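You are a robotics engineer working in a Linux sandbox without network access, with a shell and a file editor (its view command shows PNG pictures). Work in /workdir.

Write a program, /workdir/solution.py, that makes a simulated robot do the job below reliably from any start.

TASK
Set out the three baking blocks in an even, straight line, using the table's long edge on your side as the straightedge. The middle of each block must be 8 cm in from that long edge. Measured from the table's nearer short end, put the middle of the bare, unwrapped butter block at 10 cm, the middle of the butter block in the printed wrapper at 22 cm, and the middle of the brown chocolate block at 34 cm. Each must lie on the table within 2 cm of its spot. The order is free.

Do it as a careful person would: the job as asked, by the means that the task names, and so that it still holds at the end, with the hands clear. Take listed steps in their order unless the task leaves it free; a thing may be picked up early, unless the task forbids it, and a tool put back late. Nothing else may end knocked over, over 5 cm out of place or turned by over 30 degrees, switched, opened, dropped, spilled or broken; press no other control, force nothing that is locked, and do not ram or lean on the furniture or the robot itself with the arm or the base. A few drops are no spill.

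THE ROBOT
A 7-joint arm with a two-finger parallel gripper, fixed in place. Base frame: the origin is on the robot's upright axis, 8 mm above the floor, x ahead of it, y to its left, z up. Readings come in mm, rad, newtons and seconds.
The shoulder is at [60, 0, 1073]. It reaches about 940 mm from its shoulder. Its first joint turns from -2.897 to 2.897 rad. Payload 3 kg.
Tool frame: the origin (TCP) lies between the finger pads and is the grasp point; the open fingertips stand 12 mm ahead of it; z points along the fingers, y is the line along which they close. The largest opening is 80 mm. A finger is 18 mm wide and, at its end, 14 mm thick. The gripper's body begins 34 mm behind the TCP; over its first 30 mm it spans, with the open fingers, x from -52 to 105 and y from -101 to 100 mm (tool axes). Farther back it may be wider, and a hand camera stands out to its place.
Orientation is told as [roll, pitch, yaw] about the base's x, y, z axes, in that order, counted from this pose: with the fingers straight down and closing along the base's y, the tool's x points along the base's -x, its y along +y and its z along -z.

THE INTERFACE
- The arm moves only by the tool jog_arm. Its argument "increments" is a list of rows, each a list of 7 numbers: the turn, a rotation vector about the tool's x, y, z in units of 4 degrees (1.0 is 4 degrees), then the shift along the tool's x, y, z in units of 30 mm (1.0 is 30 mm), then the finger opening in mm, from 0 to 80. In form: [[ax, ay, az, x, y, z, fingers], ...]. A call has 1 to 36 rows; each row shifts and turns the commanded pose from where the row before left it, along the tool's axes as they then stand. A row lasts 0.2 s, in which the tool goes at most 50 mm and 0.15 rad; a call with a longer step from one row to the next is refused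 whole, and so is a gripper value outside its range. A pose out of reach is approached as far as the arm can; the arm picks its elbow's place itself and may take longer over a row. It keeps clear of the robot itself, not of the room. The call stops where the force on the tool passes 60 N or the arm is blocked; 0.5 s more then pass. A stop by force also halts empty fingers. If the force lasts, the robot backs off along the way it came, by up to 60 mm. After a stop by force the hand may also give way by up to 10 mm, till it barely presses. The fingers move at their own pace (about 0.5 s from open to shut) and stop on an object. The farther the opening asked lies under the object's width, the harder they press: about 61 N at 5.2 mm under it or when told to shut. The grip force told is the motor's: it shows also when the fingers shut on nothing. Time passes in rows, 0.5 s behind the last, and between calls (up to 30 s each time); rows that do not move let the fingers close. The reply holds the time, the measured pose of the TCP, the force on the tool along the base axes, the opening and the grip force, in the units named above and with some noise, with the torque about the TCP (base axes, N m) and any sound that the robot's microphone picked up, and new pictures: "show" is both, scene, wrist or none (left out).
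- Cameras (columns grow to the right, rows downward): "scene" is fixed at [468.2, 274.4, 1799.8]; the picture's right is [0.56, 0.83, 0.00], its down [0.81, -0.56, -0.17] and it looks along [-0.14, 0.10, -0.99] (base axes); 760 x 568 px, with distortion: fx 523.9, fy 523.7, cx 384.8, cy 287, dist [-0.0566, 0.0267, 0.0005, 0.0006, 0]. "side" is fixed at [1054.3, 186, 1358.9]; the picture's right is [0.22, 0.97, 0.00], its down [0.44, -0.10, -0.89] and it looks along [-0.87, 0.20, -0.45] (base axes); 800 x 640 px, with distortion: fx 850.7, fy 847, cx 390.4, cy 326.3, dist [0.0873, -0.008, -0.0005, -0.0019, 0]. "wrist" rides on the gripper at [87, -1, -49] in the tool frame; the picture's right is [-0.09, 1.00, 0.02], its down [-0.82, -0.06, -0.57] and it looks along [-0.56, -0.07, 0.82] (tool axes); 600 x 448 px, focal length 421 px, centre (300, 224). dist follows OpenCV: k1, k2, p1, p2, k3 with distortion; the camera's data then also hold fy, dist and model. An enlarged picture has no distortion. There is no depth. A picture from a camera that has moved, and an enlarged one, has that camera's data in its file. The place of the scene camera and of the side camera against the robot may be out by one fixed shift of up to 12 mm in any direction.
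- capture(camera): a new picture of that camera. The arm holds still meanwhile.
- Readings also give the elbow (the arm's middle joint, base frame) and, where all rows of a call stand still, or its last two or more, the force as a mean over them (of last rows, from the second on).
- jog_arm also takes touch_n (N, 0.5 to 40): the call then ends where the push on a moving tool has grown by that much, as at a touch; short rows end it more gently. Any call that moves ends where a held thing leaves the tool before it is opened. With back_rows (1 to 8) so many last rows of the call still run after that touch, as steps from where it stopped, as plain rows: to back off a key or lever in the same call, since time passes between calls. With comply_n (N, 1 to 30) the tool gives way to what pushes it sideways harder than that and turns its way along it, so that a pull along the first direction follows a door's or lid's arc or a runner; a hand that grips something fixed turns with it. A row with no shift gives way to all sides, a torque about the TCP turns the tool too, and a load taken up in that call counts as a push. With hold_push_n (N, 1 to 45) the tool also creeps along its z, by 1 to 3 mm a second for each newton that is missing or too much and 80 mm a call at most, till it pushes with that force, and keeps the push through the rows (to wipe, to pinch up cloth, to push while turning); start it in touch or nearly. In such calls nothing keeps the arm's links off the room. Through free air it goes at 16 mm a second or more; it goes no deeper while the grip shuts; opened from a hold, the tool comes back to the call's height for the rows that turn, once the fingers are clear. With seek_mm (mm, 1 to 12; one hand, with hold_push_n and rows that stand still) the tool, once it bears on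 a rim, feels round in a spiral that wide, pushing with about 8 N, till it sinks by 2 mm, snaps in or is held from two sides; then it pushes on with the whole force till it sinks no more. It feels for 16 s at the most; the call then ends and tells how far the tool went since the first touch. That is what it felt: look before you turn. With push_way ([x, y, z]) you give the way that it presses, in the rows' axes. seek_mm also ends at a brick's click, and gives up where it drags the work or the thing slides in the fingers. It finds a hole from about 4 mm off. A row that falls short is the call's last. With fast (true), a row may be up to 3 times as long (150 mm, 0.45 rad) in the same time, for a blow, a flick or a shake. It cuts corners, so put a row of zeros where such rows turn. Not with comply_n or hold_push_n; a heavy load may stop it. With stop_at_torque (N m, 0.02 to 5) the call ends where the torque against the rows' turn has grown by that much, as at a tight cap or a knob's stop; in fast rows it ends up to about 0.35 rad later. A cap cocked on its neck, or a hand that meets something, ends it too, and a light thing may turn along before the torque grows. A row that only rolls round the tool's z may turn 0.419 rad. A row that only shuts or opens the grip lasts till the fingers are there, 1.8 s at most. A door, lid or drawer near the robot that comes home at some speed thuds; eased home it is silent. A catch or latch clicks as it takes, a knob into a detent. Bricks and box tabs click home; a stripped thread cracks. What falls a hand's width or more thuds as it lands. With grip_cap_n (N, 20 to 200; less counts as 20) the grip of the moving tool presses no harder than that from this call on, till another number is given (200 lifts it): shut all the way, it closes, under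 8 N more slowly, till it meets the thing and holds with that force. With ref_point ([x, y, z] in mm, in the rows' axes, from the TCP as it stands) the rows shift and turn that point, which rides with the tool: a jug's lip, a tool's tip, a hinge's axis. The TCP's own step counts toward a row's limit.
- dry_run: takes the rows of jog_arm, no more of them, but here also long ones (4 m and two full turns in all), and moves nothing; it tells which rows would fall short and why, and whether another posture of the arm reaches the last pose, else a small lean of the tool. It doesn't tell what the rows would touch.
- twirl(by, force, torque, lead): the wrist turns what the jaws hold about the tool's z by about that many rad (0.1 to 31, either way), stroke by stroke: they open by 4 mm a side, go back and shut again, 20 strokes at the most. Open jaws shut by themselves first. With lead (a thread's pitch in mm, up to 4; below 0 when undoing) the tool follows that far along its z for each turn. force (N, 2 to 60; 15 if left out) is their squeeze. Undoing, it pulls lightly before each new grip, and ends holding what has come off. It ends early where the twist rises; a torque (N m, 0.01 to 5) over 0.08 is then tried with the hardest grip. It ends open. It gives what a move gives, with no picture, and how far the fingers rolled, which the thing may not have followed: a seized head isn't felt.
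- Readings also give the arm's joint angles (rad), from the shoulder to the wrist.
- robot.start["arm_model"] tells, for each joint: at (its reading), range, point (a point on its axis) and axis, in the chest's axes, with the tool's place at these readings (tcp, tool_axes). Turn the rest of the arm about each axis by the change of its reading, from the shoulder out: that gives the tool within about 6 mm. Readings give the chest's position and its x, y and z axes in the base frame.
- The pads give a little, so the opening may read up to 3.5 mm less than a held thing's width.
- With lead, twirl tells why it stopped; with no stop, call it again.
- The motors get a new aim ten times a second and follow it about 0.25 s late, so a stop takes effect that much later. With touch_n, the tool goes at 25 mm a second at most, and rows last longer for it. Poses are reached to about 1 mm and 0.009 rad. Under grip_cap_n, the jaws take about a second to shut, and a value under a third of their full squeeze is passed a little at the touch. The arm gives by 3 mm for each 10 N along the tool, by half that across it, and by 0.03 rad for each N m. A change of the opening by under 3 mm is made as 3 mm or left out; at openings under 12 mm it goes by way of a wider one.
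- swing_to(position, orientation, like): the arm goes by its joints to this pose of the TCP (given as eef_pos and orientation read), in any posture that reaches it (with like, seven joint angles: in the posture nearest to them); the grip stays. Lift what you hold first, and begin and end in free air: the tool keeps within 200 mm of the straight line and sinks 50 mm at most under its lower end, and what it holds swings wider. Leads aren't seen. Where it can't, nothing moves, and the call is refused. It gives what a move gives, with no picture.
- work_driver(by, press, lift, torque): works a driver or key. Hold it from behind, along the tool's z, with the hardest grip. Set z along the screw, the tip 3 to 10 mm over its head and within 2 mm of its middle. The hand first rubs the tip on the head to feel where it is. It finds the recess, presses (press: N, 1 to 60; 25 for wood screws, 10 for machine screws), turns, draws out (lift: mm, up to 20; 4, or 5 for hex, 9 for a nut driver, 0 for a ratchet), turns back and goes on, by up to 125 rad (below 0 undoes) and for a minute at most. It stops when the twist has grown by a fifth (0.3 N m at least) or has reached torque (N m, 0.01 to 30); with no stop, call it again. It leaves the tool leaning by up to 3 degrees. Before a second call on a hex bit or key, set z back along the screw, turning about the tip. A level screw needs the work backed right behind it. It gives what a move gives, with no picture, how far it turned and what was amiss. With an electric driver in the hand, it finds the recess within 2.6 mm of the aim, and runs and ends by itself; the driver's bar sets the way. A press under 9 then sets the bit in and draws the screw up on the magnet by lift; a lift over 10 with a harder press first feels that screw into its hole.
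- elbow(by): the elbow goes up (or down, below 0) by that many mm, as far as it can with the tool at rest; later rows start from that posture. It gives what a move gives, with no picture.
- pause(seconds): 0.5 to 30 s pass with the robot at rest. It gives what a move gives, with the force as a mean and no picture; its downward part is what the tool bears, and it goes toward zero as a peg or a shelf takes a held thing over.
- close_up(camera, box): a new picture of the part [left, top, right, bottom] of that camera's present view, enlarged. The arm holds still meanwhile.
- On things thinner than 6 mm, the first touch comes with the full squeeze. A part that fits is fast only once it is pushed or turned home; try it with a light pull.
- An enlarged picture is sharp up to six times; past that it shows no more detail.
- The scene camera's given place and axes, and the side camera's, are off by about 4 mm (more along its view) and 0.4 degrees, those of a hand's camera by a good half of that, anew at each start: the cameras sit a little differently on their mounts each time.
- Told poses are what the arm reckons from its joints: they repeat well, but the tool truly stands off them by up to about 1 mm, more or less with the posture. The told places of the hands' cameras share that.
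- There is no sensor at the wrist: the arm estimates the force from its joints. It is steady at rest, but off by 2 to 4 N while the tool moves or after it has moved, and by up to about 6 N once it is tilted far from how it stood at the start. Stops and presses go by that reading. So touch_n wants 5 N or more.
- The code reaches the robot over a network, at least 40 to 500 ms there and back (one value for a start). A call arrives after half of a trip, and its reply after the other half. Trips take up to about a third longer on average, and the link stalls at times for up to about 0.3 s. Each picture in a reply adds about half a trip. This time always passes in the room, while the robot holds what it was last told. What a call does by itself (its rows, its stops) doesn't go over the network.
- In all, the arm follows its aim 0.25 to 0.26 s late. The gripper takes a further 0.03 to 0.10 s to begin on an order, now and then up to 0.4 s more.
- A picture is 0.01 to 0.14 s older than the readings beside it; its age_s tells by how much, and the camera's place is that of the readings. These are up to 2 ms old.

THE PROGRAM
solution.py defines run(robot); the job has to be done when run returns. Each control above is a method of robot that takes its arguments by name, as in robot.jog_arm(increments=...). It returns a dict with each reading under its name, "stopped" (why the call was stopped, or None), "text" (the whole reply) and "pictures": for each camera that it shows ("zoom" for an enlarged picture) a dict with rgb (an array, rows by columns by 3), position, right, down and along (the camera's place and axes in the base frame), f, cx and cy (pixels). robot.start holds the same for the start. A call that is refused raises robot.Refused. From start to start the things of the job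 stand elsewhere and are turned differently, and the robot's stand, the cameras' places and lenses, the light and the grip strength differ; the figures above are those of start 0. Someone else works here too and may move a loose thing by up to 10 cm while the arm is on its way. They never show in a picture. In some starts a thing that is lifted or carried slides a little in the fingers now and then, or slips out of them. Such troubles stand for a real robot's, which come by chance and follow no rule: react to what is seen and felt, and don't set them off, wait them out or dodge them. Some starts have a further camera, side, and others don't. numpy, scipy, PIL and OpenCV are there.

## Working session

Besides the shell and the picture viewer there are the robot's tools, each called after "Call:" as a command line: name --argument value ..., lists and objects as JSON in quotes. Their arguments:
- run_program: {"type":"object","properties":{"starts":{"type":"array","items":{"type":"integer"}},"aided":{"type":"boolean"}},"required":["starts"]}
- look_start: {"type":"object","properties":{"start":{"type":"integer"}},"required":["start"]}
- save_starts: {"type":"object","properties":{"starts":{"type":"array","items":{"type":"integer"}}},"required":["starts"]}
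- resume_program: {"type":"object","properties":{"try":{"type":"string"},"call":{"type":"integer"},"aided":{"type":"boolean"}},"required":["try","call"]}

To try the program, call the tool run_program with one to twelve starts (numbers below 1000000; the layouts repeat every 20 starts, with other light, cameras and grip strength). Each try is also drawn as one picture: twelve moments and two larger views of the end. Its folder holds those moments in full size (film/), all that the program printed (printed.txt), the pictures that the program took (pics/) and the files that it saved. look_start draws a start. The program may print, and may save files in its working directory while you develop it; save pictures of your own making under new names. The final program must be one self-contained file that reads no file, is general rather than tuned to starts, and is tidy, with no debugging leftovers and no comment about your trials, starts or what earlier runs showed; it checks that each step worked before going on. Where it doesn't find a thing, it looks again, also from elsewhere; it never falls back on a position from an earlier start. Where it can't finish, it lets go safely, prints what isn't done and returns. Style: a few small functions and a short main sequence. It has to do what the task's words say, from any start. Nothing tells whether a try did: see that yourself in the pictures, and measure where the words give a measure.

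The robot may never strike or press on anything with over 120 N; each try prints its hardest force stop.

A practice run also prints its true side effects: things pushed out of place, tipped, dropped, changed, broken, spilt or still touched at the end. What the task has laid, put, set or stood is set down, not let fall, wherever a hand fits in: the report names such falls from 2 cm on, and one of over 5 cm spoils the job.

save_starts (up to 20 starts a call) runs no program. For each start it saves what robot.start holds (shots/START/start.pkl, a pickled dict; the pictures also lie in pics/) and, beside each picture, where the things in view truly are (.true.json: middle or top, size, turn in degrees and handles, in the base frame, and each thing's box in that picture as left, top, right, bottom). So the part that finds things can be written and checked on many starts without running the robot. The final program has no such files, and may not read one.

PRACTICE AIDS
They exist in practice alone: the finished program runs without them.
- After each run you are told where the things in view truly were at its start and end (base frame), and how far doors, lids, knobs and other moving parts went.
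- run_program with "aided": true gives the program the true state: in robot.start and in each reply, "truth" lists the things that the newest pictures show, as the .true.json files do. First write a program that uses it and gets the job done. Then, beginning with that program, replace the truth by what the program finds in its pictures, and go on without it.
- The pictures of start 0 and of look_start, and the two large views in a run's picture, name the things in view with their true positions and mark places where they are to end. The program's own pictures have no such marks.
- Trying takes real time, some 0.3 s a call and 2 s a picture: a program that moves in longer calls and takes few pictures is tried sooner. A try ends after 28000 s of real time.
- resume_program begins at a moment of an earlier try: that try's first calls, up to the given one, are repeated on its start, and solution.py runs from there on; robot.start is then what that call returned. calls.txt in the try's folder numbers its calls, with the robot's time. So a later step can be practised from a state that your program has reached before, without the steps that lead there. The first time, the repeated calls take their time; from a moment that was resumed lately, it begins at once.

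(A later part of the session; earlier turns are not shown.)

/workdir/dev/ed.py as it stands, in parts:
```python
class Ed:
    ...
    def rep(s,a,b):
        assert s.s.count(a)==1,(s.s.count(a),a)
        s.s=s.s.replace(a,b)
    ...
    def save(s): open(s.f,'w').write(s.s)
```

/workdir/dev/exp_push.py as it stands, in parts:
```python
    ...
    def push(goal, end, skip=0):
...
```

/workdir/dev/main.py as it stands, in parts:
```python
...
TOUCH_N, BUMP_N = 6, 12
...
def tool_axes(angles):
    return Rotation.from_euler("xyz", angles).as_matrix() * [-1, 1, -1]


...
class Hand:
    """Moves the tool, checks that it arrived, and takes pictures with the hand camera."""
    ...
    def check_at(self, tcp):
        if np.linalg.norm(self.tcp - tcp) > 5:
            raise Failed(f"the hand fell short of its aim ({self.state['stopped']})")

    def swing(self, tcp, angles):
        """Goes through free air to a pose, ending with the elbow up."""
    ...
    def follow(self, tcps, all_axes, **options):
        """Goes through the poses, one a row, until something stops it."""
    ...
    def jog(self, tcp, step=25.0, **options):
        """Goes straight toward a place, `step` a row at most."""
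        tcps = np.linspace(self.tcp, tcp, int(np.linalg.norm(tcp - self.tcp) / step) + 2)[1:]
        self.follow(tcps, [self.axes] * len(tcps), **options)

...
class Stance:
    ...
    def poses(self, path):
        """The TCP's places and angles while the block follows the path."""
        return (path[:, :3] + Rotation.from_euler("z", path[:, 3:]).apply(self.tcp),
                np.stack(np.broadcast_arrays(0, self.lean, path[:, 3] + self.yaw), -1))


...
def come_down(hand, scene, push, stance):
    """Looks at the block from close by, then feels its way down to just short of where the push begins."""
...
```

Call:
resume_program --try "030_start5006" --call 47 --aided true

```text
start 5006: the program ran to its end; ended at 122 s after 14 calls; force stops 0; side effects: the hand isn't clear of butter cut; picture: runs/031_start5006/film.png
truly, at the start (base frame, mm): opened butter block middle [538.0, 443.0, 912.0], turned -24.0 degrees; front work table top [1050.0, 228.0, 883.0], turned -131.0 degrees; butter block middle [627.0, 346.0, 914.0], turned -131.0 degrees; chocolate block middle [418.0, 713.0, 893.0], turned -131.0 degrees
truly, at the end (base frame, mm): opened butter block middle [405.0, 502.0, 912.0], turned -24.0 degrees; front work table top [1050.0, 228.0, 883.0], turned -131.0 degrees; butter block middle [627.0, 346.0, 914.0], turned -131.0 degrees; chocolate block middle [418.0, 713.0, 893.0], turned -131.0 degrees; balloon whisk middle [750.0, 596.0, 923.0], turned -53.0 degrees; steel measuring cup middle [817.0, 318.0, 914.0], turned -28.0 degrees; white chopping board middle [877.0, 610.0, 890.0], turned -41.0 degrees
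[0.4, 0.5, 1.7]
ft_torque: [-0.02, 0.02, -0.13]
opening: 26.0
finger_force: 0.0
joint angles: [0.705, 0.471, 0.058, 1.817, -0.026, 0.852, -1.944]
elbow: [222.0, 144.0, 1317.1]
joints allow a turn about the tool's z of: [4.538, -2.269]
chest position: [-0.1, -0.2, 1072.9]
chest axes: [[1.0, 0.0, 0.0], [0.0, 1.0, 0.0], [0.0, 0.0, 1.0]]
stopped in row 6: the force on the tool changed by as much as was asked; the commanded pose now lies on the row's line, as far along as the tool got
1 time: 115.7
eef_pos: [509.1, 456.4, 919.9]
orientation: [0.004, -0.002, 2.719]
ft_force: [-0.9, -0.5, 1.6]
ft_torque: [0.2, -0.12, 0.01]
opening: 26.0
finger_force: 0.0
joint angles: [0.73, 0.452, 0.07, 1.848, -0.04, 0.846, -1.901]
elbow: [214.1, 146.1, 1320.9]
joints allow a turn about the tool's z of: [4.538, -2.269]
chest position: [-0.1, -0.2, 1072.9]
chest axes: [[1.0, 0.0, 0.0], [0.0, 1.0, 0.0], [0.0, 0.0, 1.0]]
stopped in row 7: the force on the tool changed by as much as was asked; the commanded pose now lies on the row's line, as far along as the tool got
2 time: 118.0
eef_pos: [474.1, 471.7, 920.4]
orientation: [0.001, -0.005, 2.716]
ft_force: [3.6, -2.3, 2.8]
ft_torque: [0.37, 0.15, -0.14]
opening: 26.0
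finger_force: 0.2
joint angles: [0.764, 0.417, 0.093, 1.904, -0.045, 0.826, -1.836]
elbow: [201.9, 146.1, 1327.9]
joints allow a turn about the tool's z of: [4.538, -1.92]
chest position: [-0.1, -0.3, 1072.9]
chest axes: [[1.0, 0.0, -0.0001], [0.0, 1.0, 0.0001], [0.0001, -0.0001, 1.0]]
time: 119.1
eef_pos: [481.3, 468.5, 918.4]
orientation: [0.004, -0.001, 2.719]
ft_force: [-0.6, 1.0, 1.8]
ft_torque: [-0.05, -0.24, -0.15]
opening: 26.0
finger_force: 0.0
joint angles: [0.756, 0.428, 0.089, 1.894, -0.049, 0.827, -1.848]
elbow: [205.2, 147.0, 1325.9]
joints allow a turn about the tool's z of: [4.538, -2.269]
chest position: [-0.1, -0.2, 1072.9]
chest axes: [[1.0, 0.0, 0.0], [0.0, 1.0, 0.0], [0.0, 0.0, 1.0]]
time: 121.5
eef_pos: [455.6, 480.3, 919.4]
orientation: [0.004, -0.001, 2.719]
ft_force: [-0.8, -2.3, 1.9]
ft_torque: [0.27, -0.08, -0.17]
opening: 26.0
finger_force: 0.1
joint angles: [0.78, 0.405, 0.108, 1.927, -0.056, 0.817, -1.801]
elbow: [196.0, 147.1, 1331.0]
joints allow a turn about the tool's z of: [4.538, -2.443]
chest position: [-0.1, -0.2, 1072.9]
chest axes: [[1.0, 0.0, 0.0], [0.0, 1.0, 0.0], [0.0, 0.0, 1.0]]
stopped in row 8: the force on the tool changed by as much as was asked; the commanded pose now lies on the row's line, as far along as the tool got
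```

```bash
cd /workdir && cat runs/031_start5006/printed.txt | head -50
```

```text
time: 100.9
eef_pos: [590.5, 420.0, 918.8]
orientation: [-0.002, -0.003, 2.721]
ft_force: [1.5, 0.5, 2.6]
ft_torque: [-0.06, 0.1, 0.07]
opening: 26.0
finger_force: 0.1
joint angles: [0.648, 0.553, 0.024, 1.686, -0.012, 0.902, -2.046]
elbow: [246.9, 143.9, 1299.0]
joints allow a turn about the tool's z of: [4.538, -2.094]
chest position: [-0.1, -0.2, 1072.9]
chest axes: [[1.0, 0.0, 0.0], [0.0, 1.0, 0.0], [0.0, 0.0, 1.0]]
[[ 0.9 -0.4 -0. ]
 [-0.4 -0.9  0. ]
 [-0.  -0.  -1. ]]
way [-0.9  0.4  0. ]
0 102.0 [585.7, 422.5, 919.3] [0.6, -1.2, 0.5] along -1.0 [0.24, -0.05, -0.08] None [([538.0, 443.0, 912.0], 0)]
1 103.2 [581.2, 423.5, 919.7] [5.4, -2.9, 3.2] along -6.1 [0.36, 0.28, -0.03] None [([535.0, 445.0, 912.0], 0)]
2 104.3 [575.6, 426.2, 919.3] [2.9, -2.0, 1.9] along -3.5 [0.35, 0.17, -0.06] None [([530.0, 447.0, 912.0], 0)]
3 105.4 [569.7, 429.4, 919.8] [4.9, -2.6, 3.1] along -5.5 [0.38, 0.23, -0.14] None [([523.0, 450.0, 912.0], 0)]
4 106.5 [564.6, 430.9, 919.4] [4.8, -3.0, 2.9] along -5.6 [0.34, 0.28, -0.19] None [([519.0, 452.0, 912.0], 0)]
5 107.7 [559.4, 434.0, 919.1] [4.7, -4.0, 2.5] along -5.9 [0.4, 0.1, -0.16] None [([513.0, 454.0, 912.0], 0)]
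6 108.8 [553.5, 436.5, 919.4] [5.6, -2.4, 2.2] along -6.1 [0.35, 0.2, -0.15] None [([507.0, 457.0, 912.0], 0)]
7 109.9 [547.8, 438.8, 919.2] [5.9, -3.6, 6.8] along -6.8 [0.27, 0.18, -0.07] None [([502.0, 459.0, 912.0], 0)]
pause [2.3, -2.6, 3.3]
0 time: 113.5
eef_pos: [530.5, 446.7, 919.7]
orientation: [-0.004, -0.007, 2.719]
ft_force: [0.4, 0.5, 1.7]
ft_torque: [-0.02, 0.02, -0.13]
opening: 26.0
finger_force: 0.0
joint angles: [0.705, 0.471, 0.058, 1.817, -0.026, 0.852, -1.944]
elbow: [222.0, 144.0, 1317.1]
joints allow a turn about the tool's z of: [4.538, -2.269]
chest position: [-0.1, -0.2, 1072.9]
chest axes: [[1.0, 0.0, 0.0], [0.0, 1.0, 0.0], [0.0, 0.0, 1.0]]
stopped in row 6: the force on the tool changed by as much as was asked; the commanded pose now lies on the row's line, as far along as the tool got
1 time: 115.7
eef_pos: [509.1, 456.4, 919.9]
orientation: [0.004, -0.002, 2.719]
ft_force: [-0.9, -0.5, 1.6]
ft_torque: [0.2, -0.12, 0.01]
opening: 26.0
finger_force: 0.0
joint angles: [0.73, 0.452, 0.07, 1.848, -0.04, 0.846, -1.901]
elbow: [214.1, 146.1, 1320.9]
joints allow a turn about the tool's z of: [4.538, -2.269]
chest position: [-0.1, -0.2, 1072.9]
chest axes: [[1.0, 0.0, 0.0], [0.0, 1.0, 0.0], [0.0, 0.0, 1.0]]
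```

```bash
cd /workdir && cat > dev/probe_tail.py <<'EOF'

def run(robot):
    np.set_printoptions(precision=1, suppress=True, linewidth=200)
    hand = Hand.__new__(Hand); hand.robot = robot; hand.state = robot.start; hand.fingers = 26.
    t0 = hand.tcp
    way = np.array([538, 443, 0]) - t0; way[2] = 0; way /= np.linalg.norm(way)
    def block(): return np.array([t['centre'] for t in hand.state["truth"] if t['name'].startswith('opened')][0])
    def trial(label, end, step, n):
        stops = []
        for i in range(10):
            hand.jog(end, step, touch_n=n)
            if not hand.state["stopped"]: break
            stops.append(round(float(np.linalg.norm(hand.tcp - end))))
        print(label, step, n, "stops", stops, hand.state["ft_force"], block(), flush=True)
    up = np.array([0, 0, 70.])
    hand.jog(t0 + up)
    for n in (12, 8, 6):
        trial("air", t0 + up + 150 * way, 5, n); hand.jog(t0 + up)
    sign = 1
    for step, n, dz in ((5, 12, 0), (5, 12, 0), (5, 16, 0), (5, 16, 0), (5, 20, 0), (5, 20, 0), (2.5, 12, 0), (2.5, 12, 0), (5, 12, -15), (5, 12, -15), (5, 25, 0), (5, 25, 0), (2.5, 8, 0), (2.5, 8, 0), (2.5, 8, -15), (2.5, 8, -15)):
        b = block(); s = b - sign * way * 58; s[2] = t0[2] + dz
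        hand.jog(s + up); hand.jog(s, 10)
        trial(f"push dz {dz}", s + sign * way * 150, step, n)
        hand.jog(hand.tcp - sign * way * 5); hand.jog(hand.tcp + up)
        sign = -sign
EOF
cat dev/main.py dev/probe_tail.py > solution.py
```

```text
(no output)
```

Call:
resume_program --try "030_start5006" --call 47 --aided true

```text
start 5006: the program ran to its end; ended at 442 s after 160 calls; force stops 1, the hardest at 60 N; side effects: none; picture: runs/032_start5006/film.png
truly, at the start (base frame, mm): opened butter block middle [538.0, 443.0, 912.0], turned -24.0 degrees; front work table top [1050.0, 228.0, 883.0], turned -131.0 degrees; butter block middle [627.0, 346.0, 914.0], turned -131.0 degrees; chocolate block middle [418.0, 713.0, 893.0], turned -131.0 degrees
truly, at the end (base frame, mm): opened butter block middle [532.0, 496.0, 912.0], turned -24.0 degrees; front work table top [1050.0, 228.0, 883.0], turned -131.0 degrees; butter block middle [627.0, 346.0, 914.0], turned -131.0 degrees; chocolate block middle [418.0, 713.0, 893.0], turned -131.0 degrees; balloon whisk middle [750.0, 596.0, 923.0], turned -53.0 degrees; steel measuring cup middle [817.0, 318.0, 914.0], turned -28.0 degrees; white chopping board middle [877.0, 610.0, 890.0], turned -41.0 degrees
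air 5 12 stops [] [0.5, -2.4, 0.8] [538. 443. 912.]
air 5 8 stops [] [1.3, -1.5, 1.1] [538. 443. 912.]
air 5 6 stops [] [2.0, -1.1, 1.9] [538. 443. 912.]
push dz 0 5 12 stops [125, 111, 88, 76, 71] [5.1, -1.2, 2.1] [409. 502. 912.]
push dz 0 5 12 stops [125, 75, 59, 40, 23] [-4.1, 1.1, 4.0] [539. 451. 912.]
push dz 0 5 16 stops [103, 72] [5.8, -1.3, 3.4] [412. 509. 912.]
push dz 0 5 16 stops [116, 84] [-3.3, 1.4, 3.1] [540. 456. 912.]
push dz 0 5 20 stops [] [4.8, -3.1, 2.8] [412. 513. 912.]
push dz 0 5 20 stops [22] [-4.6, 0.8, 6.9] [541. 461. 912.]
push dz 0 2.5 12 stops [82, 38] [3.2, -1.7, 2.5] [413. 519. 912.]
push dz 0 2.5 12 stops [39] [-5.0, 1.9, 3.4] [543. 466. 912.]
push dz -15 5 12 stops [133, 111, 102, 72, 60, 52, 42, 39, 37, 21] [0.4, 0.2, 4.1] [430. 522. 912.]
push dz -15 5 12 stops [145, 129, 120, 97, 62, 56, 55, 48, 34, 28] [-1.4, 0.4, 2.5] [543. 480. 912.]
push dz 0 5 25 stops [] [8.2, -3.8, 4.4] [414. 537. 912.]
push dz 0 5 25 stops [] [-2.1, 2.3, 3.2] [542. 484. 912.]
push dz 0 2.5 8 stops [140, 134, 126, 121, 116, 103, 91, 85, 69, 63] [0.5, -0.1, 3.2] [467. 517. 912.]
push dz 0 2.5 8 stops [137, 132, 118, 114, 108, 105, 99, 63, 40, 21] [0.0, -0.7, 1.6] [580. 472. 912.]
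push dz -15 2.5 8 stops [151, 140, 135, 99, 97, 94, 91, 88, 85, 83] [0.9, -1.1, 3.4] [524. 498. 912.]
push dz -15 2.5 8 stops [144, 138, 138, 137, 137, 135, 135, 134, 134, 134] [1.1, 1.7, 3.4] [532. 496. 911.]
```

```bash
cd /workdir && ls runs/032_start5006; grep -n -v -E 'jog_arm$|capture$|swing_to$' runs/032_start5006/calls.txt | head; cat > dev/probe_tail.py <<'EOF'

def run(robot):
    np.set_printoptions(precision=1, suppress=True, linewidth=200)
    hand = Hand.__new__(Hand); hand.robot = robot; hand.state = robot.start; hand.fingers = 26.
    t0 = hand.tcp; yaw = hand.state["orientation"][2]
    way = np.array([538, 443, 0]) - t0; way[2] = 0; way /= np.linalg.norm(way)
    def tb(): return [t for t in hand.state["truth"] if t['name'].startswith('opened')][0]
    def block(): return np.array(tb()['centre'])
    def trial(label, end, step, n):
        stops = []
        for i in range(10):
            hand.jog(end, step, touch_n=n)
            if not hand.state["stopped"]: break
            stops.append(round(float(np.linalg.norm(hand.tcp - end))))
        print(label, step, n, "stops", stops, hand.state["ft_force"], hand.state["ft_torque"], block(), tb()['tilt'], 'gap', round(abs((block() - hand.tcp) @ way), 1), flush=True)
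    up = np.array([0, 0, 70.])
    hand.jog(t0 + up)
    print(tb())
    sign = 1
    for step, n, lean in [(5, 12, 8)] * 2 + [(5, 12, 15)] * 2 + [(5, 8, 8)] * 2 + [(5, 8, 15)] * 2 + [(5, 12, 4)] * 2 + [(5, 12, 0)] * 2:
        b = block(); s = b - sign * way * 62; s[2] = t0[2]
        ax = tool_axes((0, -sign * np.radians(lean), yaw))
        print('lead', round(ax[:, 2] @ (sign * way), 2), end=' ')
        hand.swing(s + up, np.array([0, -sign * np.radians(lean), yaw])); hand.jog(s, 10)
        trial(f"push lean {lean}", s + sign * way * 150, step, n)
        hand.jog(hand.tcp - sign * way * 5); hand.jog(hand.tcp + up)
        sign = -sign
EOF
cat dev/main.py dev/probe_tail.py > solution.py
```

```text
calls.txt
film
film.png
printed.txt
solution.py
```

Call:
resume_program --try "030_start5006" --call 47 --aided true

```text
start 5006: the program crashed; ended at 283 s after 98 calls; force stops 0; side effects: none; picture: runs/033_start5006/film.png
truly, at the start (base frame, mm): opened butter block middle [538.0, 443.0, 912.0], turned -24.0 degrees; front work table top [1050.0, 228.0, 883.0], turned -131.0 degrees; butter block middle [627.0, 346.0, 914.0], turned -131.0 degrees; chocolate block middle [418.0, 713.0, 893.0], turned -131.0 degrees
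truly, at the end (base frame, mm): opened butter block middle [747.0, 374.0, 912.0], turned -24.0 degrees; front work table top [1050.0, 228.0, 883.0], turned -131.0 degrees; butter block middle [673.0, 305.0, 914.0], turned -165.0 degrees; chocolate block middle [418.0, 713.0, 893.0], turned -131.0 degrees; steel measuring cup middle [855.0, 296.0, 914.0], turned -34.0 degrees; balloon whisk middle [750.0, 596.0, 923.0], turned -53.0 degrees; white chopping board middle [877.0, 610.0, 890.0], turned -41.0 degrees
{'name': 'opened butter block', 'centre': [538.0, 443.0, 912.0], 'size': [80.0, 62.0, 58.0], 'yaw': -24.0, 'tilt': 0, 'foot_top_z': [883.0, 941.0]}
lead 0.14 push lean 8 5 12 stops [12] [4.5, -1.7, 1.5] [0.13, 0.12, -0.16] [414. 499. 912.] 0 gap 50.4
lead 0.14 push lean 8 5 12 stops [] [-2.8, 0.9, 2.4] [0.01, -0.09, -0.06] [539. 444. 912.] 0 gap 49.7
lead 0.26 push lean 15 5 12 stops [99, 92] [4.6, -1.9, 1.1] [0.19, -0.01, -0.22] [411. 501. 912.] 0 gap 51.9
lead 0.26 push lean 15 5 12 stops [61] [-4.5, -0.2, 1.3] [0.09, -0.38, 0.01] [537. 445. 912.] 0 gap 51.4
lead 0.14 push lean 8 5 8 stops [114, 93, 60, 32, 19, 6] [4.2, -1.3, 1.0] [0.18, 0.02, -0.08] [412. 502. 912.] 0 gap 51.0
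lead 0.14 push lean 8 5 8 stops [120, 110, 88, 81, 74, 51, 31, 23, 11] [-2.6, 1.8, 1.6] [0.01, -0.14, 0.07] [536. 446. 912.] 0 gap 49.6
lead 0.26 push lean 15 5 8 stops [142, 136, 135, 133, 132, 128, 122, 122, 118, 116] [-1.4, -0.3, 3.8] [-0.02, -0.42, -0.07] [512. 457. 912.] 0 gap 53.9
lead 0.26 push lean 15 5 8 stops [130, 112, 87, 76, 61, 49, 45, 40, 27, 17] [0.0, -1.0, 1.7] [0.22, -0.11, 0.05] [629. 413. 912.] 0 gap 53.5
lead 0.07 push lean 4 5 12 stops [153, 151, 140, 129, 115, 110, 106, 103, 100, 98] [-3.4, 0.4, 6.0] [-0.02, -0.16, 0.07] [619. 418. 911.] 0 gap 16.1
lead 0.07 push lean 4 5 12 stops [] [-4.2, 1.1, 1.3] [-0.07, -0.21, -0.07] [747. 374. 912.] 0 gap 48.8
lead 0.0 Traceback (most recent call last):
  File "<frozen runpy>", line 203, in _run_module_as_main
  File "<frozen runpy>", line 88, in _run_code
  File "solution.py", line 849, in run
    hand.swing(s + up, np.array([0, -sign * np.radians(lean), yaw])); hand.jog(s, 10)
    ~~~~~~~~~~^^^^^^^^^^^^^^^^^^^^^^^^^^^^^^^^^^^^^^^^^^^^^^^^^^^^^^
  File "solution.py", line 214, in swing
    raise Failed(f"a pose is out of reach ({refusal})") from None
<run_path>.Failed: a pose is out of reach (it found no way there; nothing moved)
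```

```bash
cd /workdir && cat dev/ed.py && python - <<'EOF'
import sys; sys.path.insert(0, 'dev')
from ed import Ed
e = Ed()
e.rep('''    def jog(self, tcp, step=25.0, **options):
        """Goes straight toward a place, `step` a row at most."""
        tcps = np.linspace(self.tcp, tcp, int(np.linalg.norm(tcp - self.tcp) / step) + 2)[1:]
        self.follow(tcps, [self.axes] * len(tcps), **options)

    def move(self, tcp, step=25.0, **options):
        self.jog(tcp, step, **options)
        self.check_at(tcp)

    def feel_toward(self, tcp, step):
        """Creeps on until a second touch confirms a first, as the force is noisy: where that was, or None."""
        touch = None
        while True:
            self.jog(tcp, step, touch_n=TOUCH_N)
            if not self.state["stopped"]:
                return None
            if touch is not None and np.linalg.norm(self.tcp - tcp) > np.linalg.norm(touch - tcp) - 2:
                return touch
            touch = self.tcp
''', '''    def line_to(self, tcp, step):
        """The poses on the straight way to a place, `step` apart at most."""
        tcps = np.linspace(self.tcp, tcp, int(np.linalg.norm(tcp - self.tcp) / step) + 2)[1:]
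        return tcps, [self.axes] * len(tcps)

    def jog(self, tcp, step=25.0, **options):
        self.follow(*self.line_to(tcp, step), **options)

    def move(self, tcp, **options):
        self.jog(tcp, **options)
        self.check_at(tcp)

    def feel_along(self, tcps, all_axes, force):
        """Goes through the poses until a second touch confirms a first, as the force is noisy: where, or None."""
        touch = None
        while True:
            self.follow(tcps, all_axes, touch_n=force)
            if not self.state["stopped"]:
                return None
            passed = np.linalg.norm(tcps - self.tcp, axis=1).argmin()
            if touch is not None and passed < 2:
                return touch
            touch, tcps, all_axes = self.tcp, tcps[passed:], all_axes[passed:]
''')
e.rep("hand.feel_toward(place - [0, 0, 50], step=2)", "hand.feel_along(*hand.line_to(place - [0, 0, 50], step=1.5), TOUCH_N)")
e.rep("hand.feel_toward(start, step=3) is not None", "hand.feel_along(*hand.line_to(start, step=2.5), TOUCH_N) is not None")
e.rep('''    """Pushes a block along its path; the hand ends clear whatever happens."""
    tcps, angles = stance.poses(push.path)
    try:
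        come_down(hand, scene, push, stance)
        hand.follow(tcps, tool_axes(angles), touch_n=BUMP_N)
        stopped = hand.state["stopped"]
''', '''    """Pushes a block slowly along its path; the hand ends clear whatever happens."""
    tcps, angles = stance.poses(ndi.zoom(push.path, (2, 1), order=1, mode="nearest"))
    try:
        come_down(hand, scene, push, stance)
        stopped = hand.feel_along(tcps, tool_axes(angles), PUSH_N) is not None
''')
e.rep("TOUCH_N, BUMP_N = 6, 12", "TOUCH_N, BUMP_N, PUSH_N = 6, 12, 16  # forces that stop the hand as it feels, travels and pushes")
e.save()
EOF
cat dev/main.py dev/debug_tail.py > solution.py; python -c "
import numpy as np; from scipy import ndimage as ndi
print(ndi.zoom(np.array([[0,0,900,1.],[5,5,900,2]]), (2,1), order=1, mode='nearest'))"
```

```text
class Ed:
    def __init__(s,f='/workdir/dev/main.py'): s.f=f; s.s=open(f).read()
    def rep(s,a,b):
        assert s.s.count(a)==1,(s.s.count(a),a)
        s.s=s.s.replace(a,b)
    def between(s,a,b,new):
        i=s.s.index(a);j=s.s.index(b,i) if b else len(s.s);s.s=s.s[:i]+new+s.s[j:]
    def save(s): open(s.f,'w').write(s.s)
[[  0.           0.         900.           1.        ]
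 [  1.66666667   1.66666667 900.           1.33333333]
 [  3.33333333   3.33333333 900.           1.66666667]
 [  5.           5.         900.           2.        ]]
```

Call:
run_program --starts '[5006,5001]' --aided true

```text
start 5006: the program ran to its end; ended at 525 s after 243 calls; force stops 0; side effects: none; picture: runs/034_start5006/film.png
truly, at the start (base frame, mm): opened butter block middle [538.0, 443.0, 912.0], turned -24.0 degrees; front work table top [1050.0, 228.0, 883.0], turned -131.0 degrees; butter block middle [627.0, 346.0, 914.0], turned -131.0 degrees; chocolate block middle [418.0, 713.0, 893.0], turned -131.0 degrees
truly, at the end (base frame, mm): opened butter block middle [253.0, 530.0, 912.0], turned -39.0 degrees; front work table top [1050.0, 228.0, 883.0], turned -131.0 degrees; butter block middle [340.0, 446.0, 914.0], turned -131.0 degrees; chocolate block middle [431.0, 369.0, 893.0], turned 139.0 degrees; steel measuring cup middle [817.0, 318.0, 914.0], turned -28.0 degrees
All three blocks lie on their spots.

start 5001: the program ran to its end; ended at 492 s after 244 calls; force stops 0; side effects: none; picture: runs/034_start5001/film.png
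truly, at the start (base frame, mm): opened butter block middle [558.0, 470.0, 924.0], turned -150.0 degrees; butter block middle [593.0, 338.0, 926.0], turned -132.0 degrees; chocolate block middle [339.0, 695.0, 905.0], turned -132.0 degrees
truly, at the end (base frame, mm): opened butter block middle [214.0, 581.0, 924.0], turned -133.0 degrees; butter block middle [305.0, 503.0, 926.0], turned -132.0 degrees; chocolate block middle [394.0, 421.0, 905.0], turned -133.0 degrees; steel measuring cup middle [803.0, 329.0, 926.0], turned -14.0 degrees
All three blocks lie on their spots.
```

```bash
cd /workdir && for s in 5006 5001; do grep -v '^    ' runs/034_start$s/debug.txt | cut -c1-220; done
```

```text
TABLE 1 [120.3 529.2 900. ] 319.13 [-0. -0. -0.]
TABLE 5 [120.4 529.1 900. ] 319.35 [-1.  -1.1  6.1]
STOP jog_arm 36 6 43.1 [306.7, 550.4, 896.0] [1.2, 0.2, 2.8] 80.0 0.0 stopped in row 10: the force on the tool changed by as much as was asked; the commanded pose now lies on the row's line, as far along as the tool got 
STOP jog_arm 32 6 44.8 [307.8, 550.6, 896.0] [-0.1, -0.4, 1.7] 80.0 0.0 stopped in row 5: the force on the tool changed by as much as was asked; the commanded pose now lies on the row's line, as far along as the tool got
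TOP [120.4 529.1 884. ] [883.0, 883.0, 883.0]
SCENE 10 [0.75, 0.76, 0.48] b [372.8 206.8] 16 [-0.   0.1] c [106. 333.] 1 [-0.2 -0.3] w [503. 191.] 0 [-0.5  0.3]
MOVE 0.1 bare butter yaw 0 lean 0 [-50.3   0.  -23. ] 26 to [100.  80.] turn -16 len 304
LOOK True [-0.   0.1]
SCENE 10 [0.75, 0.81, 0.48] b [100.3  87.8] 2 [0.7 0.4] c [106.2 333.2] 1 [ 0.1 -0.3] w [503. 191.] 1 [-0.5  0.4]
MOVE 0.1 chocolate yaw 180 lean -10 [-35.7   0.   -1.6] 34 to [340.  80.] turn -90 len 375
LOOK True [ 0.1 -0.3]
SCENE 10 [0.75, 0.81, 0.64] b [100.   87.5] 2 [0.3 0.3] c [348.2  82.8] 0 [1.6 2. ] w [503.  190.8] 1 [-0.7  0.2]
MOVE 0.0 chocolate yaw 0 lean 0 [-45.3   0.   -3. ] 14 to [340.   82.8] turn 0 len 8
LOOK True [1.6 2. ]
SCENE 10 [0.75, 0.81, 0.64] b [99.8 87.5] 2 [0.1 0.5] c [340.   81.8] 0 [0.7 0.6] w [503. 191.] 0 [-0.5  0.3]
MOVE 0.0 wrapped butter yaw 0 lean 0 [-41.3   0.  -23. ] 66 to [220. 191.] turn 0 len 283
LOOK True [-0.5  0.3]
SCENE 10 [0.7, 0.82, 0.64] b [100.   87.5] 2 [0.3 0.3] c [339.8  81.5] 0 [0.3 0.6] w [219.  197.7] 0 [0.4 0.5]
MOVE 0.0 wrapped butter yaw 0 lean 0 [-69.3   0.  -23. ] 26 to [219.   87.7] turn 0 len 110
LOOK True [0.4 0.5]
SCENE 10 [0.76, 0.81, 0.65] b [100.   87.8] 2 [0.5 0.5] c [339.5  81.8] 0 [0.3 1. ] w [221.3  88.8] -0 [1.1 0.3]
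MOVE 0.0 wrapped butter yaw 0 lean 0 [-69.3   0.  -23. ] 26 to [221.2  80. ] turn 0 len 9
LOOK True [1.1 0.3]
SCENE 10 [0.74, 0.8, 0.65] b [100.   87.5] 2 [0.3 0.3] c [339.2  81.5] 0 [-0.1  0.9] w [221.2  81. ] 0 [1.1 0.4]
TABLE 1 [ 90.1 595.4 900. ] 318.0 [-0.  0.  0.]
TABLE 5 [ 89.1 593.1 900. ] 317.38 [-0.8  2.7  1. ]
STOP jog_arm 36 6 40.6 [334.8, 541.2, 907.6] [1.7, -1.1, 3.0] 80.0 0.1 stopped in row 3: the force on the tool changed by as much as was asked; the commanded pose now lies on the row's line, as far along as the tool got 
STOP jog_arm 36 6 42.1 [334.7, 541.3, 907.6] [3.1, -2.8, 3.3] 80.0 0.1 stopped in row 5: the force on the tool changed by as much as was asked; the commanded pose now lies on the row's line, as far along as the tool got 
TOP [ 89.1 593.1 895.6] [895.0, 895.0, 895.0]
SCENE 10 [0.82, 0.64, 0.44] b [429.5 226.9] -17 [ 0.8 -0.7] c [115.2 244.2] 0 [ 0.3 -0.2] w [544.5 153.5] 0 [ 0.7 -0.6]
MOVE 0.4 bare butter yaw 0 lean 0 [-41.3   0.  -23. ] 44 to [100.  80.] turn 17 len 372
LOOK True [ 0.8 -0.7]
SCENE 10 [0.82, 0.7, 0.45] b [100.5  76.7] -2 [1.  0.6] c [115.5 244.2] 0 [ 0.5 -0.3] w [544.5 153.5] 0 [ 0.7 -0.6]
MOVE 0.4 wrapped butter yaw 0 lean 0 [-41.3   0.  -23. ] 66 to [220.  80.] turn 0 len 334
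LOOK True [ 0.7 -0.6]
SCENE 10 [0.74, 0.72, 0.45] b [100.2  76.7] -1 [0.8 0.7] c [115.2 245.5] 0 [1.1 0.7] w [220.5  86. ] 0 [1.6 0.1]
MOVE 2.3 wrapped butter yaw 0 lean 0 [-69.3   0.  -23. ] 26 to [220.5  80. ] turn 0 len 6
LOOK True [1.6 0.1]
SCENE 10 [0.7, 0.69, 0.45] b [100.7  76.8] -0 [1.2 0.4] c [115.8 244.2] 0 [ 0.7 -0.5] w [220.5  81. ] 0 [1.2 0.4]
MOVE 0.5 chocolate yaw 180 lean 0 [-35.3   0.   -3. ] 34 to [385.  244.3] turn 0 len 269
LOOK True [ 0.7 -0.5]
SCENE 10 [0.7, 0.72, 0.55] b [100.5  77.2] -0 [1.3 0.9] c [384.5 244.5] -2 [ 1.6 -0.3] w [220.3  81.7] 0 [1.5 1.1]
MOVE 0.0 chocolate yaw 0 lean 0 [-45.3   0.   -3. ] 14 to [384.4  80. ] turn 2 len 164
LOOK True [ 1.6 -0.3]
SCENE 10 [0.7, 0.67, 0.51] b [100.2  76.7] -0 [0.8 0.7] c [384.   80.8] 0 [1.4 0.5] w [220.3  81.7] 0 [1.5 1.1]
MOVE 0.0 chocolate yaw 0 lean 0 [-35.3   0.   -3. ] 34 to [340.   80.8] turn 0 len 44
LOOK True [1.4 0.5]
SCENE 10 [0.69, 0.69, 0.48] b [100.5  76.7] -2 [1.  0.6] c [341.8  81. ] 0 [1.4 0.3] w [220.5  81.3] 0 [1.4 0.6]
```

View /workdir/runs/034_start5001/film.png

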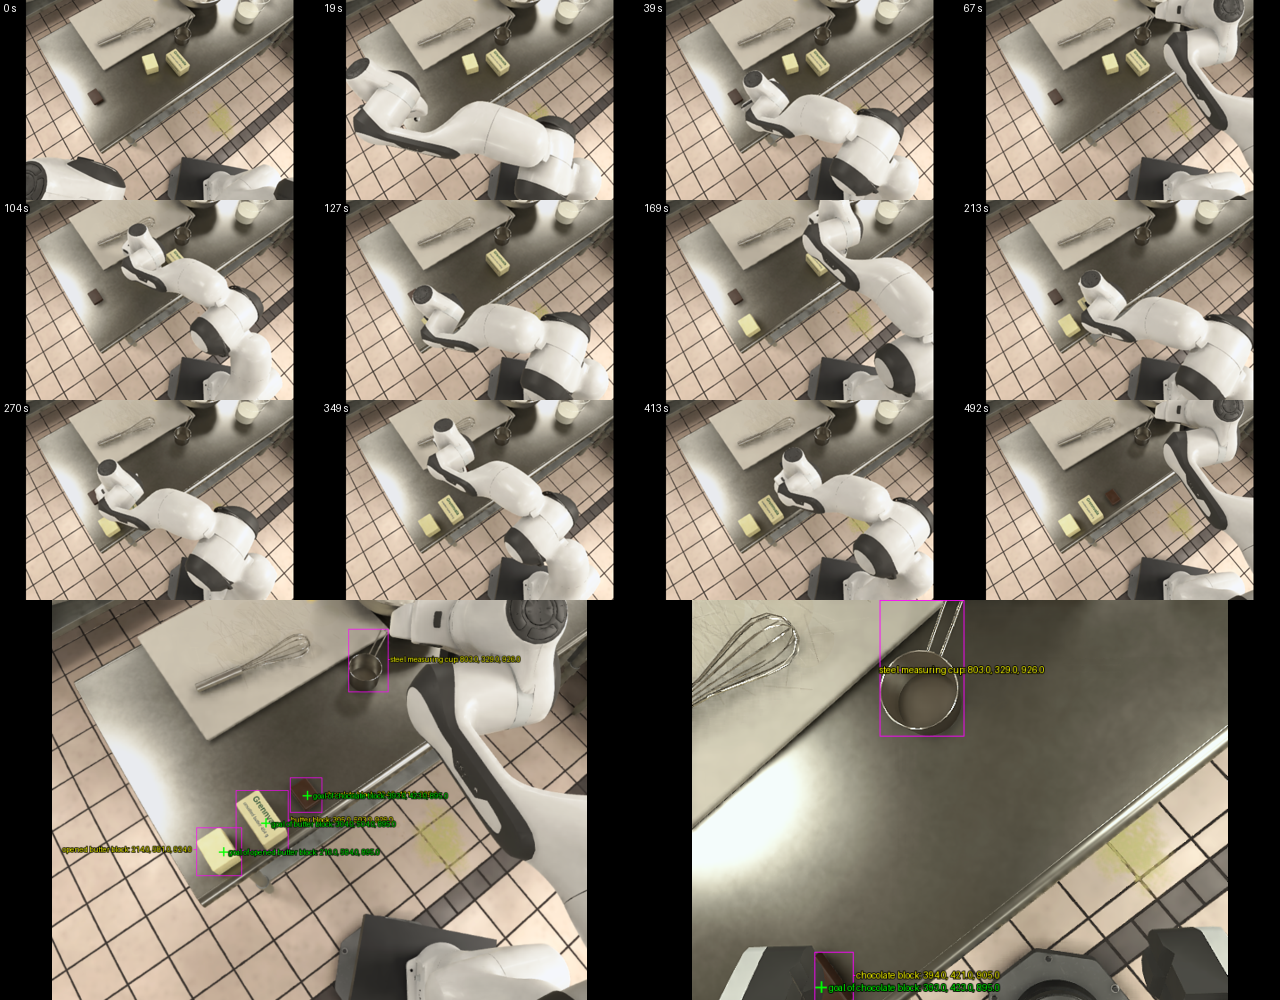

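```bash
cd /workdir && cp dev/main.py solution.py && awk 'length > 120' solution.py; python -m pyflakes solution.py 2>/dev/null; md5sum solution.py; ls; ls looks* 2>/dev/null | head -30
```

```text
c9946f0b7b81d21a236f465b99016752  solution.py
dev
pics
runs
shots
solution.py
start0
```

Call:
run_program --starts '[5010,5011,5012,5013,5014,5015,5016,5017,5018,5019]'

```text
start 5010: the program ran to its end; ended at 509 s after 245 calls; force stops 0; side effects: none; picture: runs/035_start5010/film.png
truly, at the start (base frame, mm): opened butter block middle [567.0, -269.0, 912.0], turned 127.0 degrees; butter block middle [591.0, -405.0, 914.0], turned -180.0 degrees; chocolate block middle [763.0, 53.0, 893.0], turned -180.0 degrees
truly, at the end (base frame, mm): opened butter block middle [591.0, 156.0, 912.0], turned -180.0 degrees; butter block middle [598.0, 35.0, 914.0], turned -179.0 degrees; chocolate block middle [601.0, -86.0, 893.0], turned -179.0 degrees; steel measuring cup middle [781.0, -365.0, 914.0], turned -71.0 degrees
All three blocks lie on their spots.

start 5011: the program ran to its end; ended at 517 s after 212 calls; force stops 0; side effects: none; picture: runs/035_start5011/film.png
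truly, at the start (base frame, mm): opened butter block middle [570.0, 275.0, 914.0], turned 123.0 degrees; butter block middle [681.0, 342.0, 916.0], turned -130.0 degrees; chocolate block middle [591.0, 591.0, 895.0], turned -130.0 degrees
truly, at the end (base frame, mm): opened butter block middle [270.0, 584.0, 914.0], turned 139.0 degrees; butter block middle [365.0, 512.0, 916.0], turned -131.0 degrees; chocolate block middle [455.0, 433.0, 895.0], turned -131.0 degrees; steel measuring cup middle [838.0, 387.0, 916.0], turned -34.0 degrees
All three blocks lie on their spots.

start 5012: the program ran to its end; ended at 539 s after 246 calls; force stops 0; side effects: none; picture: runs/035_start5012/film.png
truly, at the start (base frame, mm): opened butter block middle [581.0, 206.0, 921.0], turned -5.0 degrees; front work table top [1049.0, 118.0, 892.0], turned -136.0 degrees; butter block middle [699.0, 100.0, 923.0], turned -136.0 degrees; chocolate block middle [470.0, 577.0, 902.0], turned -136.0 degrees
truly, at the end (base frame, mm): opened butter block middle [280.0, 492.0, 921.0], turned 44.0 degrees; front work table top [1049.0, 118.0, 892.0], turned -136.0 degrees; butter block middle [364.0, 408.0, 923.0], turned -137.0 degrees; chocolate block middle [450.0, 320.0, 902.0], turned -136.0 degrees; steel measuring cup middle [780.0, 277.0, 922.0], turned -31.0 degrees
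All three blocks lie on their spots.

start 5013: the program ran to its end; ended at 417 s after 210 calls; force stops 0; side effects: none; picture: runs/035_start5013/film.png
truly, at the start (base frame, mm): opened butter block middle [454.0, 480.0, 912.0], turned -27.0 degrees; front work table top [985.0, 262.0, 883.0], turned -132.0 degrees; butter block middle [606.0, 339.0, 914.0], turned -132.0 degrees; chocolate block middle [361.0, 665.0, 893.0], turned -132.0 degrees
truly, at the end (base frame, mm): opened butter block middle [192.0, 576.0, 912.0], turned -42.0 degrees; front work table top [985.0, 262.0, 883.0], turned -132.0 degrees; butter block middle [279.0, 497.0, 914.0], turned -132.0 degrees; chocolate block middle [370.0, 417.0, 893.0], turned 138.0 degrees; steel measuring cup middle [742.0, 377.0, 913.0], turned -40.0 degrees
All three blocks lie on their spots.

start 5014: the program ran to its end; ended at 594 s after 274 calls; force stops 0; side effects: none; picture: runs/035_start5014/film.png
truly, at the start (base frame, mm): opened butter block middle [455.0, 296.0, 910.0], turned 99.0 degrees; butter block middle [567.0, 187.0, 912.0], turned -139.0 degrees; chocolate block middle [473.0, 501.0, 891.0], turned -139.0 degrees
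truly, at the end (base frame, mm): opened butter block middle [288.0, 483.0, 910.0], turned 131.0 degrees; butter block middle [366.0, 392.0, 912.0], turned -139.0 degrees; chocolate block middle [445.0, 303.0, 891.0], turned 131.0 degrees; steel measuring cup middle [768.0, 178.0, 912.0], turned -95.0 degrees
All three blocks lie on their spots.

start 5015: the program ran to its end; ended at 527 s after 244 calls; force stops 0; side effects: none; picture: runs/035_start5015/film.png
truly, at the start (base frame, mm): opened butter block middle [563.0, 326.0, 918.0], turned -135.0 degrees; front work table top [1108.0, 131.0, 889.0], turned -138.0 degrees; butter block middle [635.0, 229.0, 920.0], turned -138.0 degrees; chocolate block middle [493.0, 695.0, 899.0], turned -138.0 degrees
truly, at the end (base frame, mm): opened butter block middle [350.0, 527.0, 918.0], turned -138.0 degrees; front work table top [1108.0, 131.0, 889.0], turned -138.0 degrees; butter block middle [431.0, 440.0, 920.0], turned -138.0 degrees; chocolate block middle [513.0, 349.0, 899.0], turned -138.0 degrees; steel measuring cup middle [907.0, 231.0, 919.0], turned -54.0 degrees
All three blocks lie on their spots.

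start 5016: the program ran to its end; ended at 417 s after 177 calls; force stops 0; side effects: none; picture: runs/035_start5016/film.png
truly, at the start (base frame, mm): opened butter block middle [467.0, 340.0, 919.0], turned -47.0 degrees; butter block middle [634.0, 378.0, 921.0], turned -131.0 degrees; chocolate block middle [567.0, 557.0, 900.0], turned -131.0 degrees
truly, at the end (base frame, mm): opened butter block middle [250.0, 595.0, 919.0], turned -47.0 degrees; butter block middle [339.0, 517.0, 921.0], turned -131.0 degrees; chocolate block middle [430.0, 434.0, 900.0], turned -131.0 degrees; steel measuring cup middle [790.0, 343.0, 920.0], turned -54.0 degrees
All three blocks lie on their spots.

start 5017: the program ran to its end; ended at 427 s after 211 calls; force stops 0; side effects: none; picture: runs/035_start5017/film.png
truly, at the start (base frame, mm): opened butter block middle [584.0, 457.0, 922.0], turned 17.0 degrees; butter block middle [663.0, 259.0, 924.0], turned -130.0 degrees; chocolate block middle [513.0, 564.0, 903.0], turned -130.0 degrees
truly, at the end (base frame, mm): opened butter block middle [264.0, 590.0, 922.0], turned -41.0 degrees; butter block middle [357.0, 515.0, 924.0], turned -131.0 degrees; chocolate block middle [448.0, 433.0, 903.0], turned 139.0 degrees; steel measuring cup middle [841.0, 373.0, 923.0], turned -21.0 degrees
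All three blocks lie on their spots.

start 5018: the program ran to its end; ended at 537 s after 271 calls; force stops 0; side effects: none; picture: runs/035_start5018/film.png
truly, at the start (base frame, mm): opened butter block middle [579.0, 524.0, 918.0], turned -36.0 degrees; butter block middle [537.0, 306.0, 920.0], turned -129.0 degrees; chocolate block middle [294.0, 777.0, 899.0], turned -129.0 degrees; steel measuring cup middle [757.0, 429.0, 919.0], turned -31.0 degrees
truly, at the end (base frame, mm): opened butter block middle [214.0, 606.0, 918.0], turned 52.0 degrees; butter block middle [309.0, 534.0, 920.0], turned -128.0 degrees; chocolate block middle [406.0, 458.0, 899.0], turned -128.0 degrees
Setback: the bare butter is not where it was.
All three blocks lie on their spots.

start 5019: the program ran to its end; ended at 573 s after 244 calls; force stops 0; side effects: none; picture: runs/035_start5019/film.png
truly, at the start (base frame, mm): opened butter block middle [485.0, 320.0, 912.0], turned 72.0 degrees; butter block middle [662.0, 224.0, 914.0], turned -130.0 degrees; chocolate block middle [474.0, 701.0, 893.0], turned -130.0 degrees
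truly, at the end (base frame, mm): opened butter block middle [247.0, 551.0, 912.0], turned 141.0 degrees; butter block middle [345.0, 481.0, 914.0], turned -130.0 degrees; chocolate block middle [436.0, 396.0, 893.0], turned 141.0 degrees; steel measuring cup middle [764.0, 383.0, 913.0], turned -64.0 degrees
All three blocks lie on their spots.
```

Call:
look_start --start 5010

```text
time: 0.0
eef_pos: [402.8, 80.3, 1128.9]
orientation: [0.0, 0.0, -0.002]
ft_force: [0.0, 0.0, 0.0]
ft_torque: [0.0, 0.0, 0.0]
opening: 80.0
finger_force: 0.0
joint angles: [0.195, -0.654, 0.03, 2.534, 0.019, 1.262, 0.215]
elbow: [-65.1, -22.0, 1374.2]
chest position: [0.0, -0.0, 1073.1]
chest axes: [[1.0, 0.0, 0.0], [0.0, 1.0, 0.0], [0.0, 0.0, 1.0]]
pictures: runs/036_start5010/pics/000_scene.png, runs/036_start5010/pics/000_wrist.png, runs/036_start5010/pics/000_side.png
```

```bash
cd /workdir && ls pics | head -80
```

```text
(no output)
```

Call:
look_start --start 5011

```text
time: 0.0
eef_pos: [259.0, 362.1, 1165.1]
orientation: [-0.002, -0.002, 0.002]
ft_force: [0.0, 0.0, 0.0]
ft_torque: [0.0, 0.0, 0.0]
opening: 79.9
finger_force: 0.0
joint angles: [1.333, -0.475, -0.222, 2.295, -0.106, 1.312, 1.161]
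elbow: [60.1, -75.0, 1391.0]
chest position: [-0.1, 0.1, 1072.9]
chest axes: [[1.0, 0.0, 0.0], [0.0, 1.0, 0.0], [0.0, 0.0, 1.0]]
pictures: runs/037_start5011/pics/000_scene.png, runs/037_start5011/pics/000_wrist.png, runs/037_start5011/pics/000_side.png
```

Call:
look_start --start 5012

```text
time: 0.0
eef_pos: [274.5, 363.0, 1218.0]
orientation: [0.0, 0.0, 0.0]
ft_force: [0.0, 0.0, 0.0]
ft_torque: [0.0, 0.0, 0.0]
opening: 80.0
finger_force: 0.1
joint angles: [1.009, -0.435, 0.023, 2.14, 0.01, 1.436, 1.028]
elbow: [27.0, -47.8, 1394.0]
chest position: [0.1, 0.0, 1073.0]
chest axes: [[1.0, 0.0, 0.0], [0.0, 1.0, 0.0], [0.0, 0.0, 1.0]]
pictures: runs/038_start5012/pics/000_scene.png, runs/038_start5012/pics/000_wrist.png, runs/038_start5012/pics/000_side.png
```

Call:
look_start --start 5013

```text
time: 0.0
eef_pos: [-49.8, 513.1, 1201.8]
orientation: [-0.004, 0.003, 0.005]
ft_force: [0.0, 0.0, 0.0]
ft_torque: [0.0, 0.0, 0.0]
opening: 79.9
finger_force: 0.0
joint angles: [0.569, -0.281, 1.072, 1.862, 0.253, 1.424, 1.581]
elbow: [-21.0, 34.1, 1388.0]
chest position: [0.1, -0.1, 1072.9]
chest axes: [[1.0, 0.0, 0.0], [0.0, 1.0, 0.0], [0.0, 0.0, 1.0]]
pictures: runs/039_start5013/pics/000_scene.png, runs/039_start5013/pics/000_wrist.png, runs/039_start5013/pics/000_side.png
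```

Call:
look_start --start 5014

```text
time: 0.0
eef_pos: [178.1, 438.0, 1156.7]
orientation: [0.0, -0.002, 0.002]
ft_force: [0.0, 0.0, 0.0]
ft_torque: [0.0, 0.0, 0.0]
opening: 80.0
finger_force: 0.1
joint angles: [1.274, -0.333, 0.03, 2.204, 0.009, 1.271, 1.299]
elbow: [50.1, -23.9, 1399.1]
chest position: [-0.0, -0.0, 1073.0]
chest axes: [[1.0, -0.0003, 0.0], [0.0003, 1.0, 0.0], [0.0, 0.0, 1.0]]
pictures: runs/040_start5014/pics/000_scene.png, runs/040_start5014/pics/000_wrist.png, runs/040_start5014/pics/000_side.png
```

Call:
look_start --start 5015

```text
time: 0.0
eef_pos: [461.4, 232.6, 1177.9]
orientation: [0.0, 0.0, 0.0]
ft_force: [0.0, 0.0, 0.0]
ft_torque: [0.0, 0.0, 0.0]
opening: 79.9
finger_force: 0.0
joint angles: [0.483, -0.307, 0.037, 2.124, 0.012, 1.323, 0.515]
elbow: [44.0, -5.0, 1399.1]
chest position: [0.3, -0.0, 1073.1]
chest axes: [[1.0, 0.0, 0.0], [0.0, 1.0, 0.0], [0.0, 0.0, 1.0]]
pictures: runs/041_start5015/pics/000_scene.png, runs/041_start5015/pics/000_wrist.png, runs/041_start5015/pics/000_side.png
```

Call:
look_start --start 5016

```text
time: 0.0
eef_pos: [183.9, 513.8, 1148.8]
orientation: [0.002, 0.0, -0.002]
ft_force: [0.0, 0.0, 0.0]
ft_torque: [0.0, 0.0, 0.0]
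opening: 80.1
finger_force: 0.0
joint angles: [1.325, -0.103, 0.01, 1.988, 0.002, 1.255, 1.335]
elbow: [70.9, 48.0, 1396.0]
chest position: [-0.0, 0.1, 1073.0]
chest axes: [[1.0, -0.0001, 0.0], [0.0001, 1.0, 0.0], [0.0, 0.0, 1.0]]
pictures: runs/042_start5016/pics/000_scene.png, runs/042_start5016/pics/000_wrist.png, runs/042_start5016/pics/000_side.png
```

Call:
look_start --start 5017

```text
time: 0.0
eef_pos: [24.7, 525.3, 1179.8]
orientation: [0.0, 0.0, -0.002]
ft_force: [0.0, 0.0, 0.0]
ft_torque: [0.0, 0.0, 0.0]
opening: 79.9
finger_force: 0.1
joint angles: [0.927, -0.147, 0.665, 1.92, 0.094, 1.339, 1.566]
elbow: [29.9, 44.9, 1394.9]
chest position: [-0.0, -0.2, 1073.1]
chest axes: [[1.0, -0.0003, 0.0], [0.0003, 1.0, 0.0], [0.0, 0.0, 1.0]]
pictures: runs/043_start5017/pics/000_scene.png, runs/043_start5017/pics/000_wrist.png, runs/043_start5017/pics/000_side.png
```

Call:
look_start --start 5018

```text
time: 0.0
eef_pos: [372.2, 324.8, 1153.1]
orientation: [0.0, 0.0, 0.0]
ft_force: [0.0, 0.0, 0.0]
ft_torque: [0.0, 0.0, 0.0]
opening: 80.1
finger_force: 0.1
joint angles: [0.775, -0.342, 0.026, 2.222, 0.009, 1.262, 0.798]
elbow: [38.0, -18.1, 1398.0]
chest position: [0.1, 0.2, 1073.2]
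chest axes: [[1.0, 0.0, 0.0], [0.0, 1.0, 0.0], [0.0, 0.0, 1.0]]
pictures: runs/044_start5018/pics/000_scene.png, runs/044_start5018/pics/000_wrist.png, runs/044_start5018/pics/000_side.png
```

Call:
look_start --start 5019

```text
time: 0.0
eef_pos: [293.1, 386.6, 1131.3]
orientation: [0.0, 0.0, 0.0]
ft_force: [0.0, 0.0, 0.0]
ft_torque: [0.0, 0.0, 0.0]
opening: 80.0
finger_force: 0.2
joint angles: [1.056, -0.332, -0.026, 2.267, -0.009, 1.204, 1.035]
elbow: [49.9, -22.2, 1398.9]
chest position: [0.2, -0.2, 1073.0]
chest axes: [[1.0, 0.0, 0.0], [0.0, 1.0, 0.0], [0.0, 0.0, 1.0]]
pictures: runs/045_start5019/pics/000_scene.png, runs/045_start5019/pics/000_wrist.png, runs/045_start5019/pics/000_side.png
```

```bash
cd /workdir && cat > dev/goals.py <<'EOF'
import sys, glob, numpy as np
from PIL import Image, ImageDraw
tiles = []
for s in sys.argv[1:]:
    f = [f for f in sorted(glob.glob(f'runs/*_start{s}/pics/000_scene.png')) if not glob.glob(f.split('/pics')[0] + '/film.png')][-1]
    im = Image.open(f).convert('RGB'); a = np.int32(im)
    g = (a[..., 1] > 200) & (a[..., 0] < 60) & (a[..., 2] < 120)
    ys, xs = np.nonzero(g)
    t = im.crop((xs.min() - 10, ys.min() - 10, xs.min() + 390, ys.min() + 125)).resize((800, 270), Image.LANCZOS)
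    ImageDraw.Draw(t).text((2, 2), s, fill='red'); tiles.append(t)
out = Image.new('RGB', (1600, 270 * ((len(tiles) + 1) // 2)))
for i, t in enumerate(tiles): out.paste(t, (800 * (i % 2), 270 * (i // 2)))
out.save('dev/goals.png')
EOF
python dev/goals.py 5010 5011 5012 5013 5014 5015 5016 5017 5018 5019
```

```text
(no output)
```

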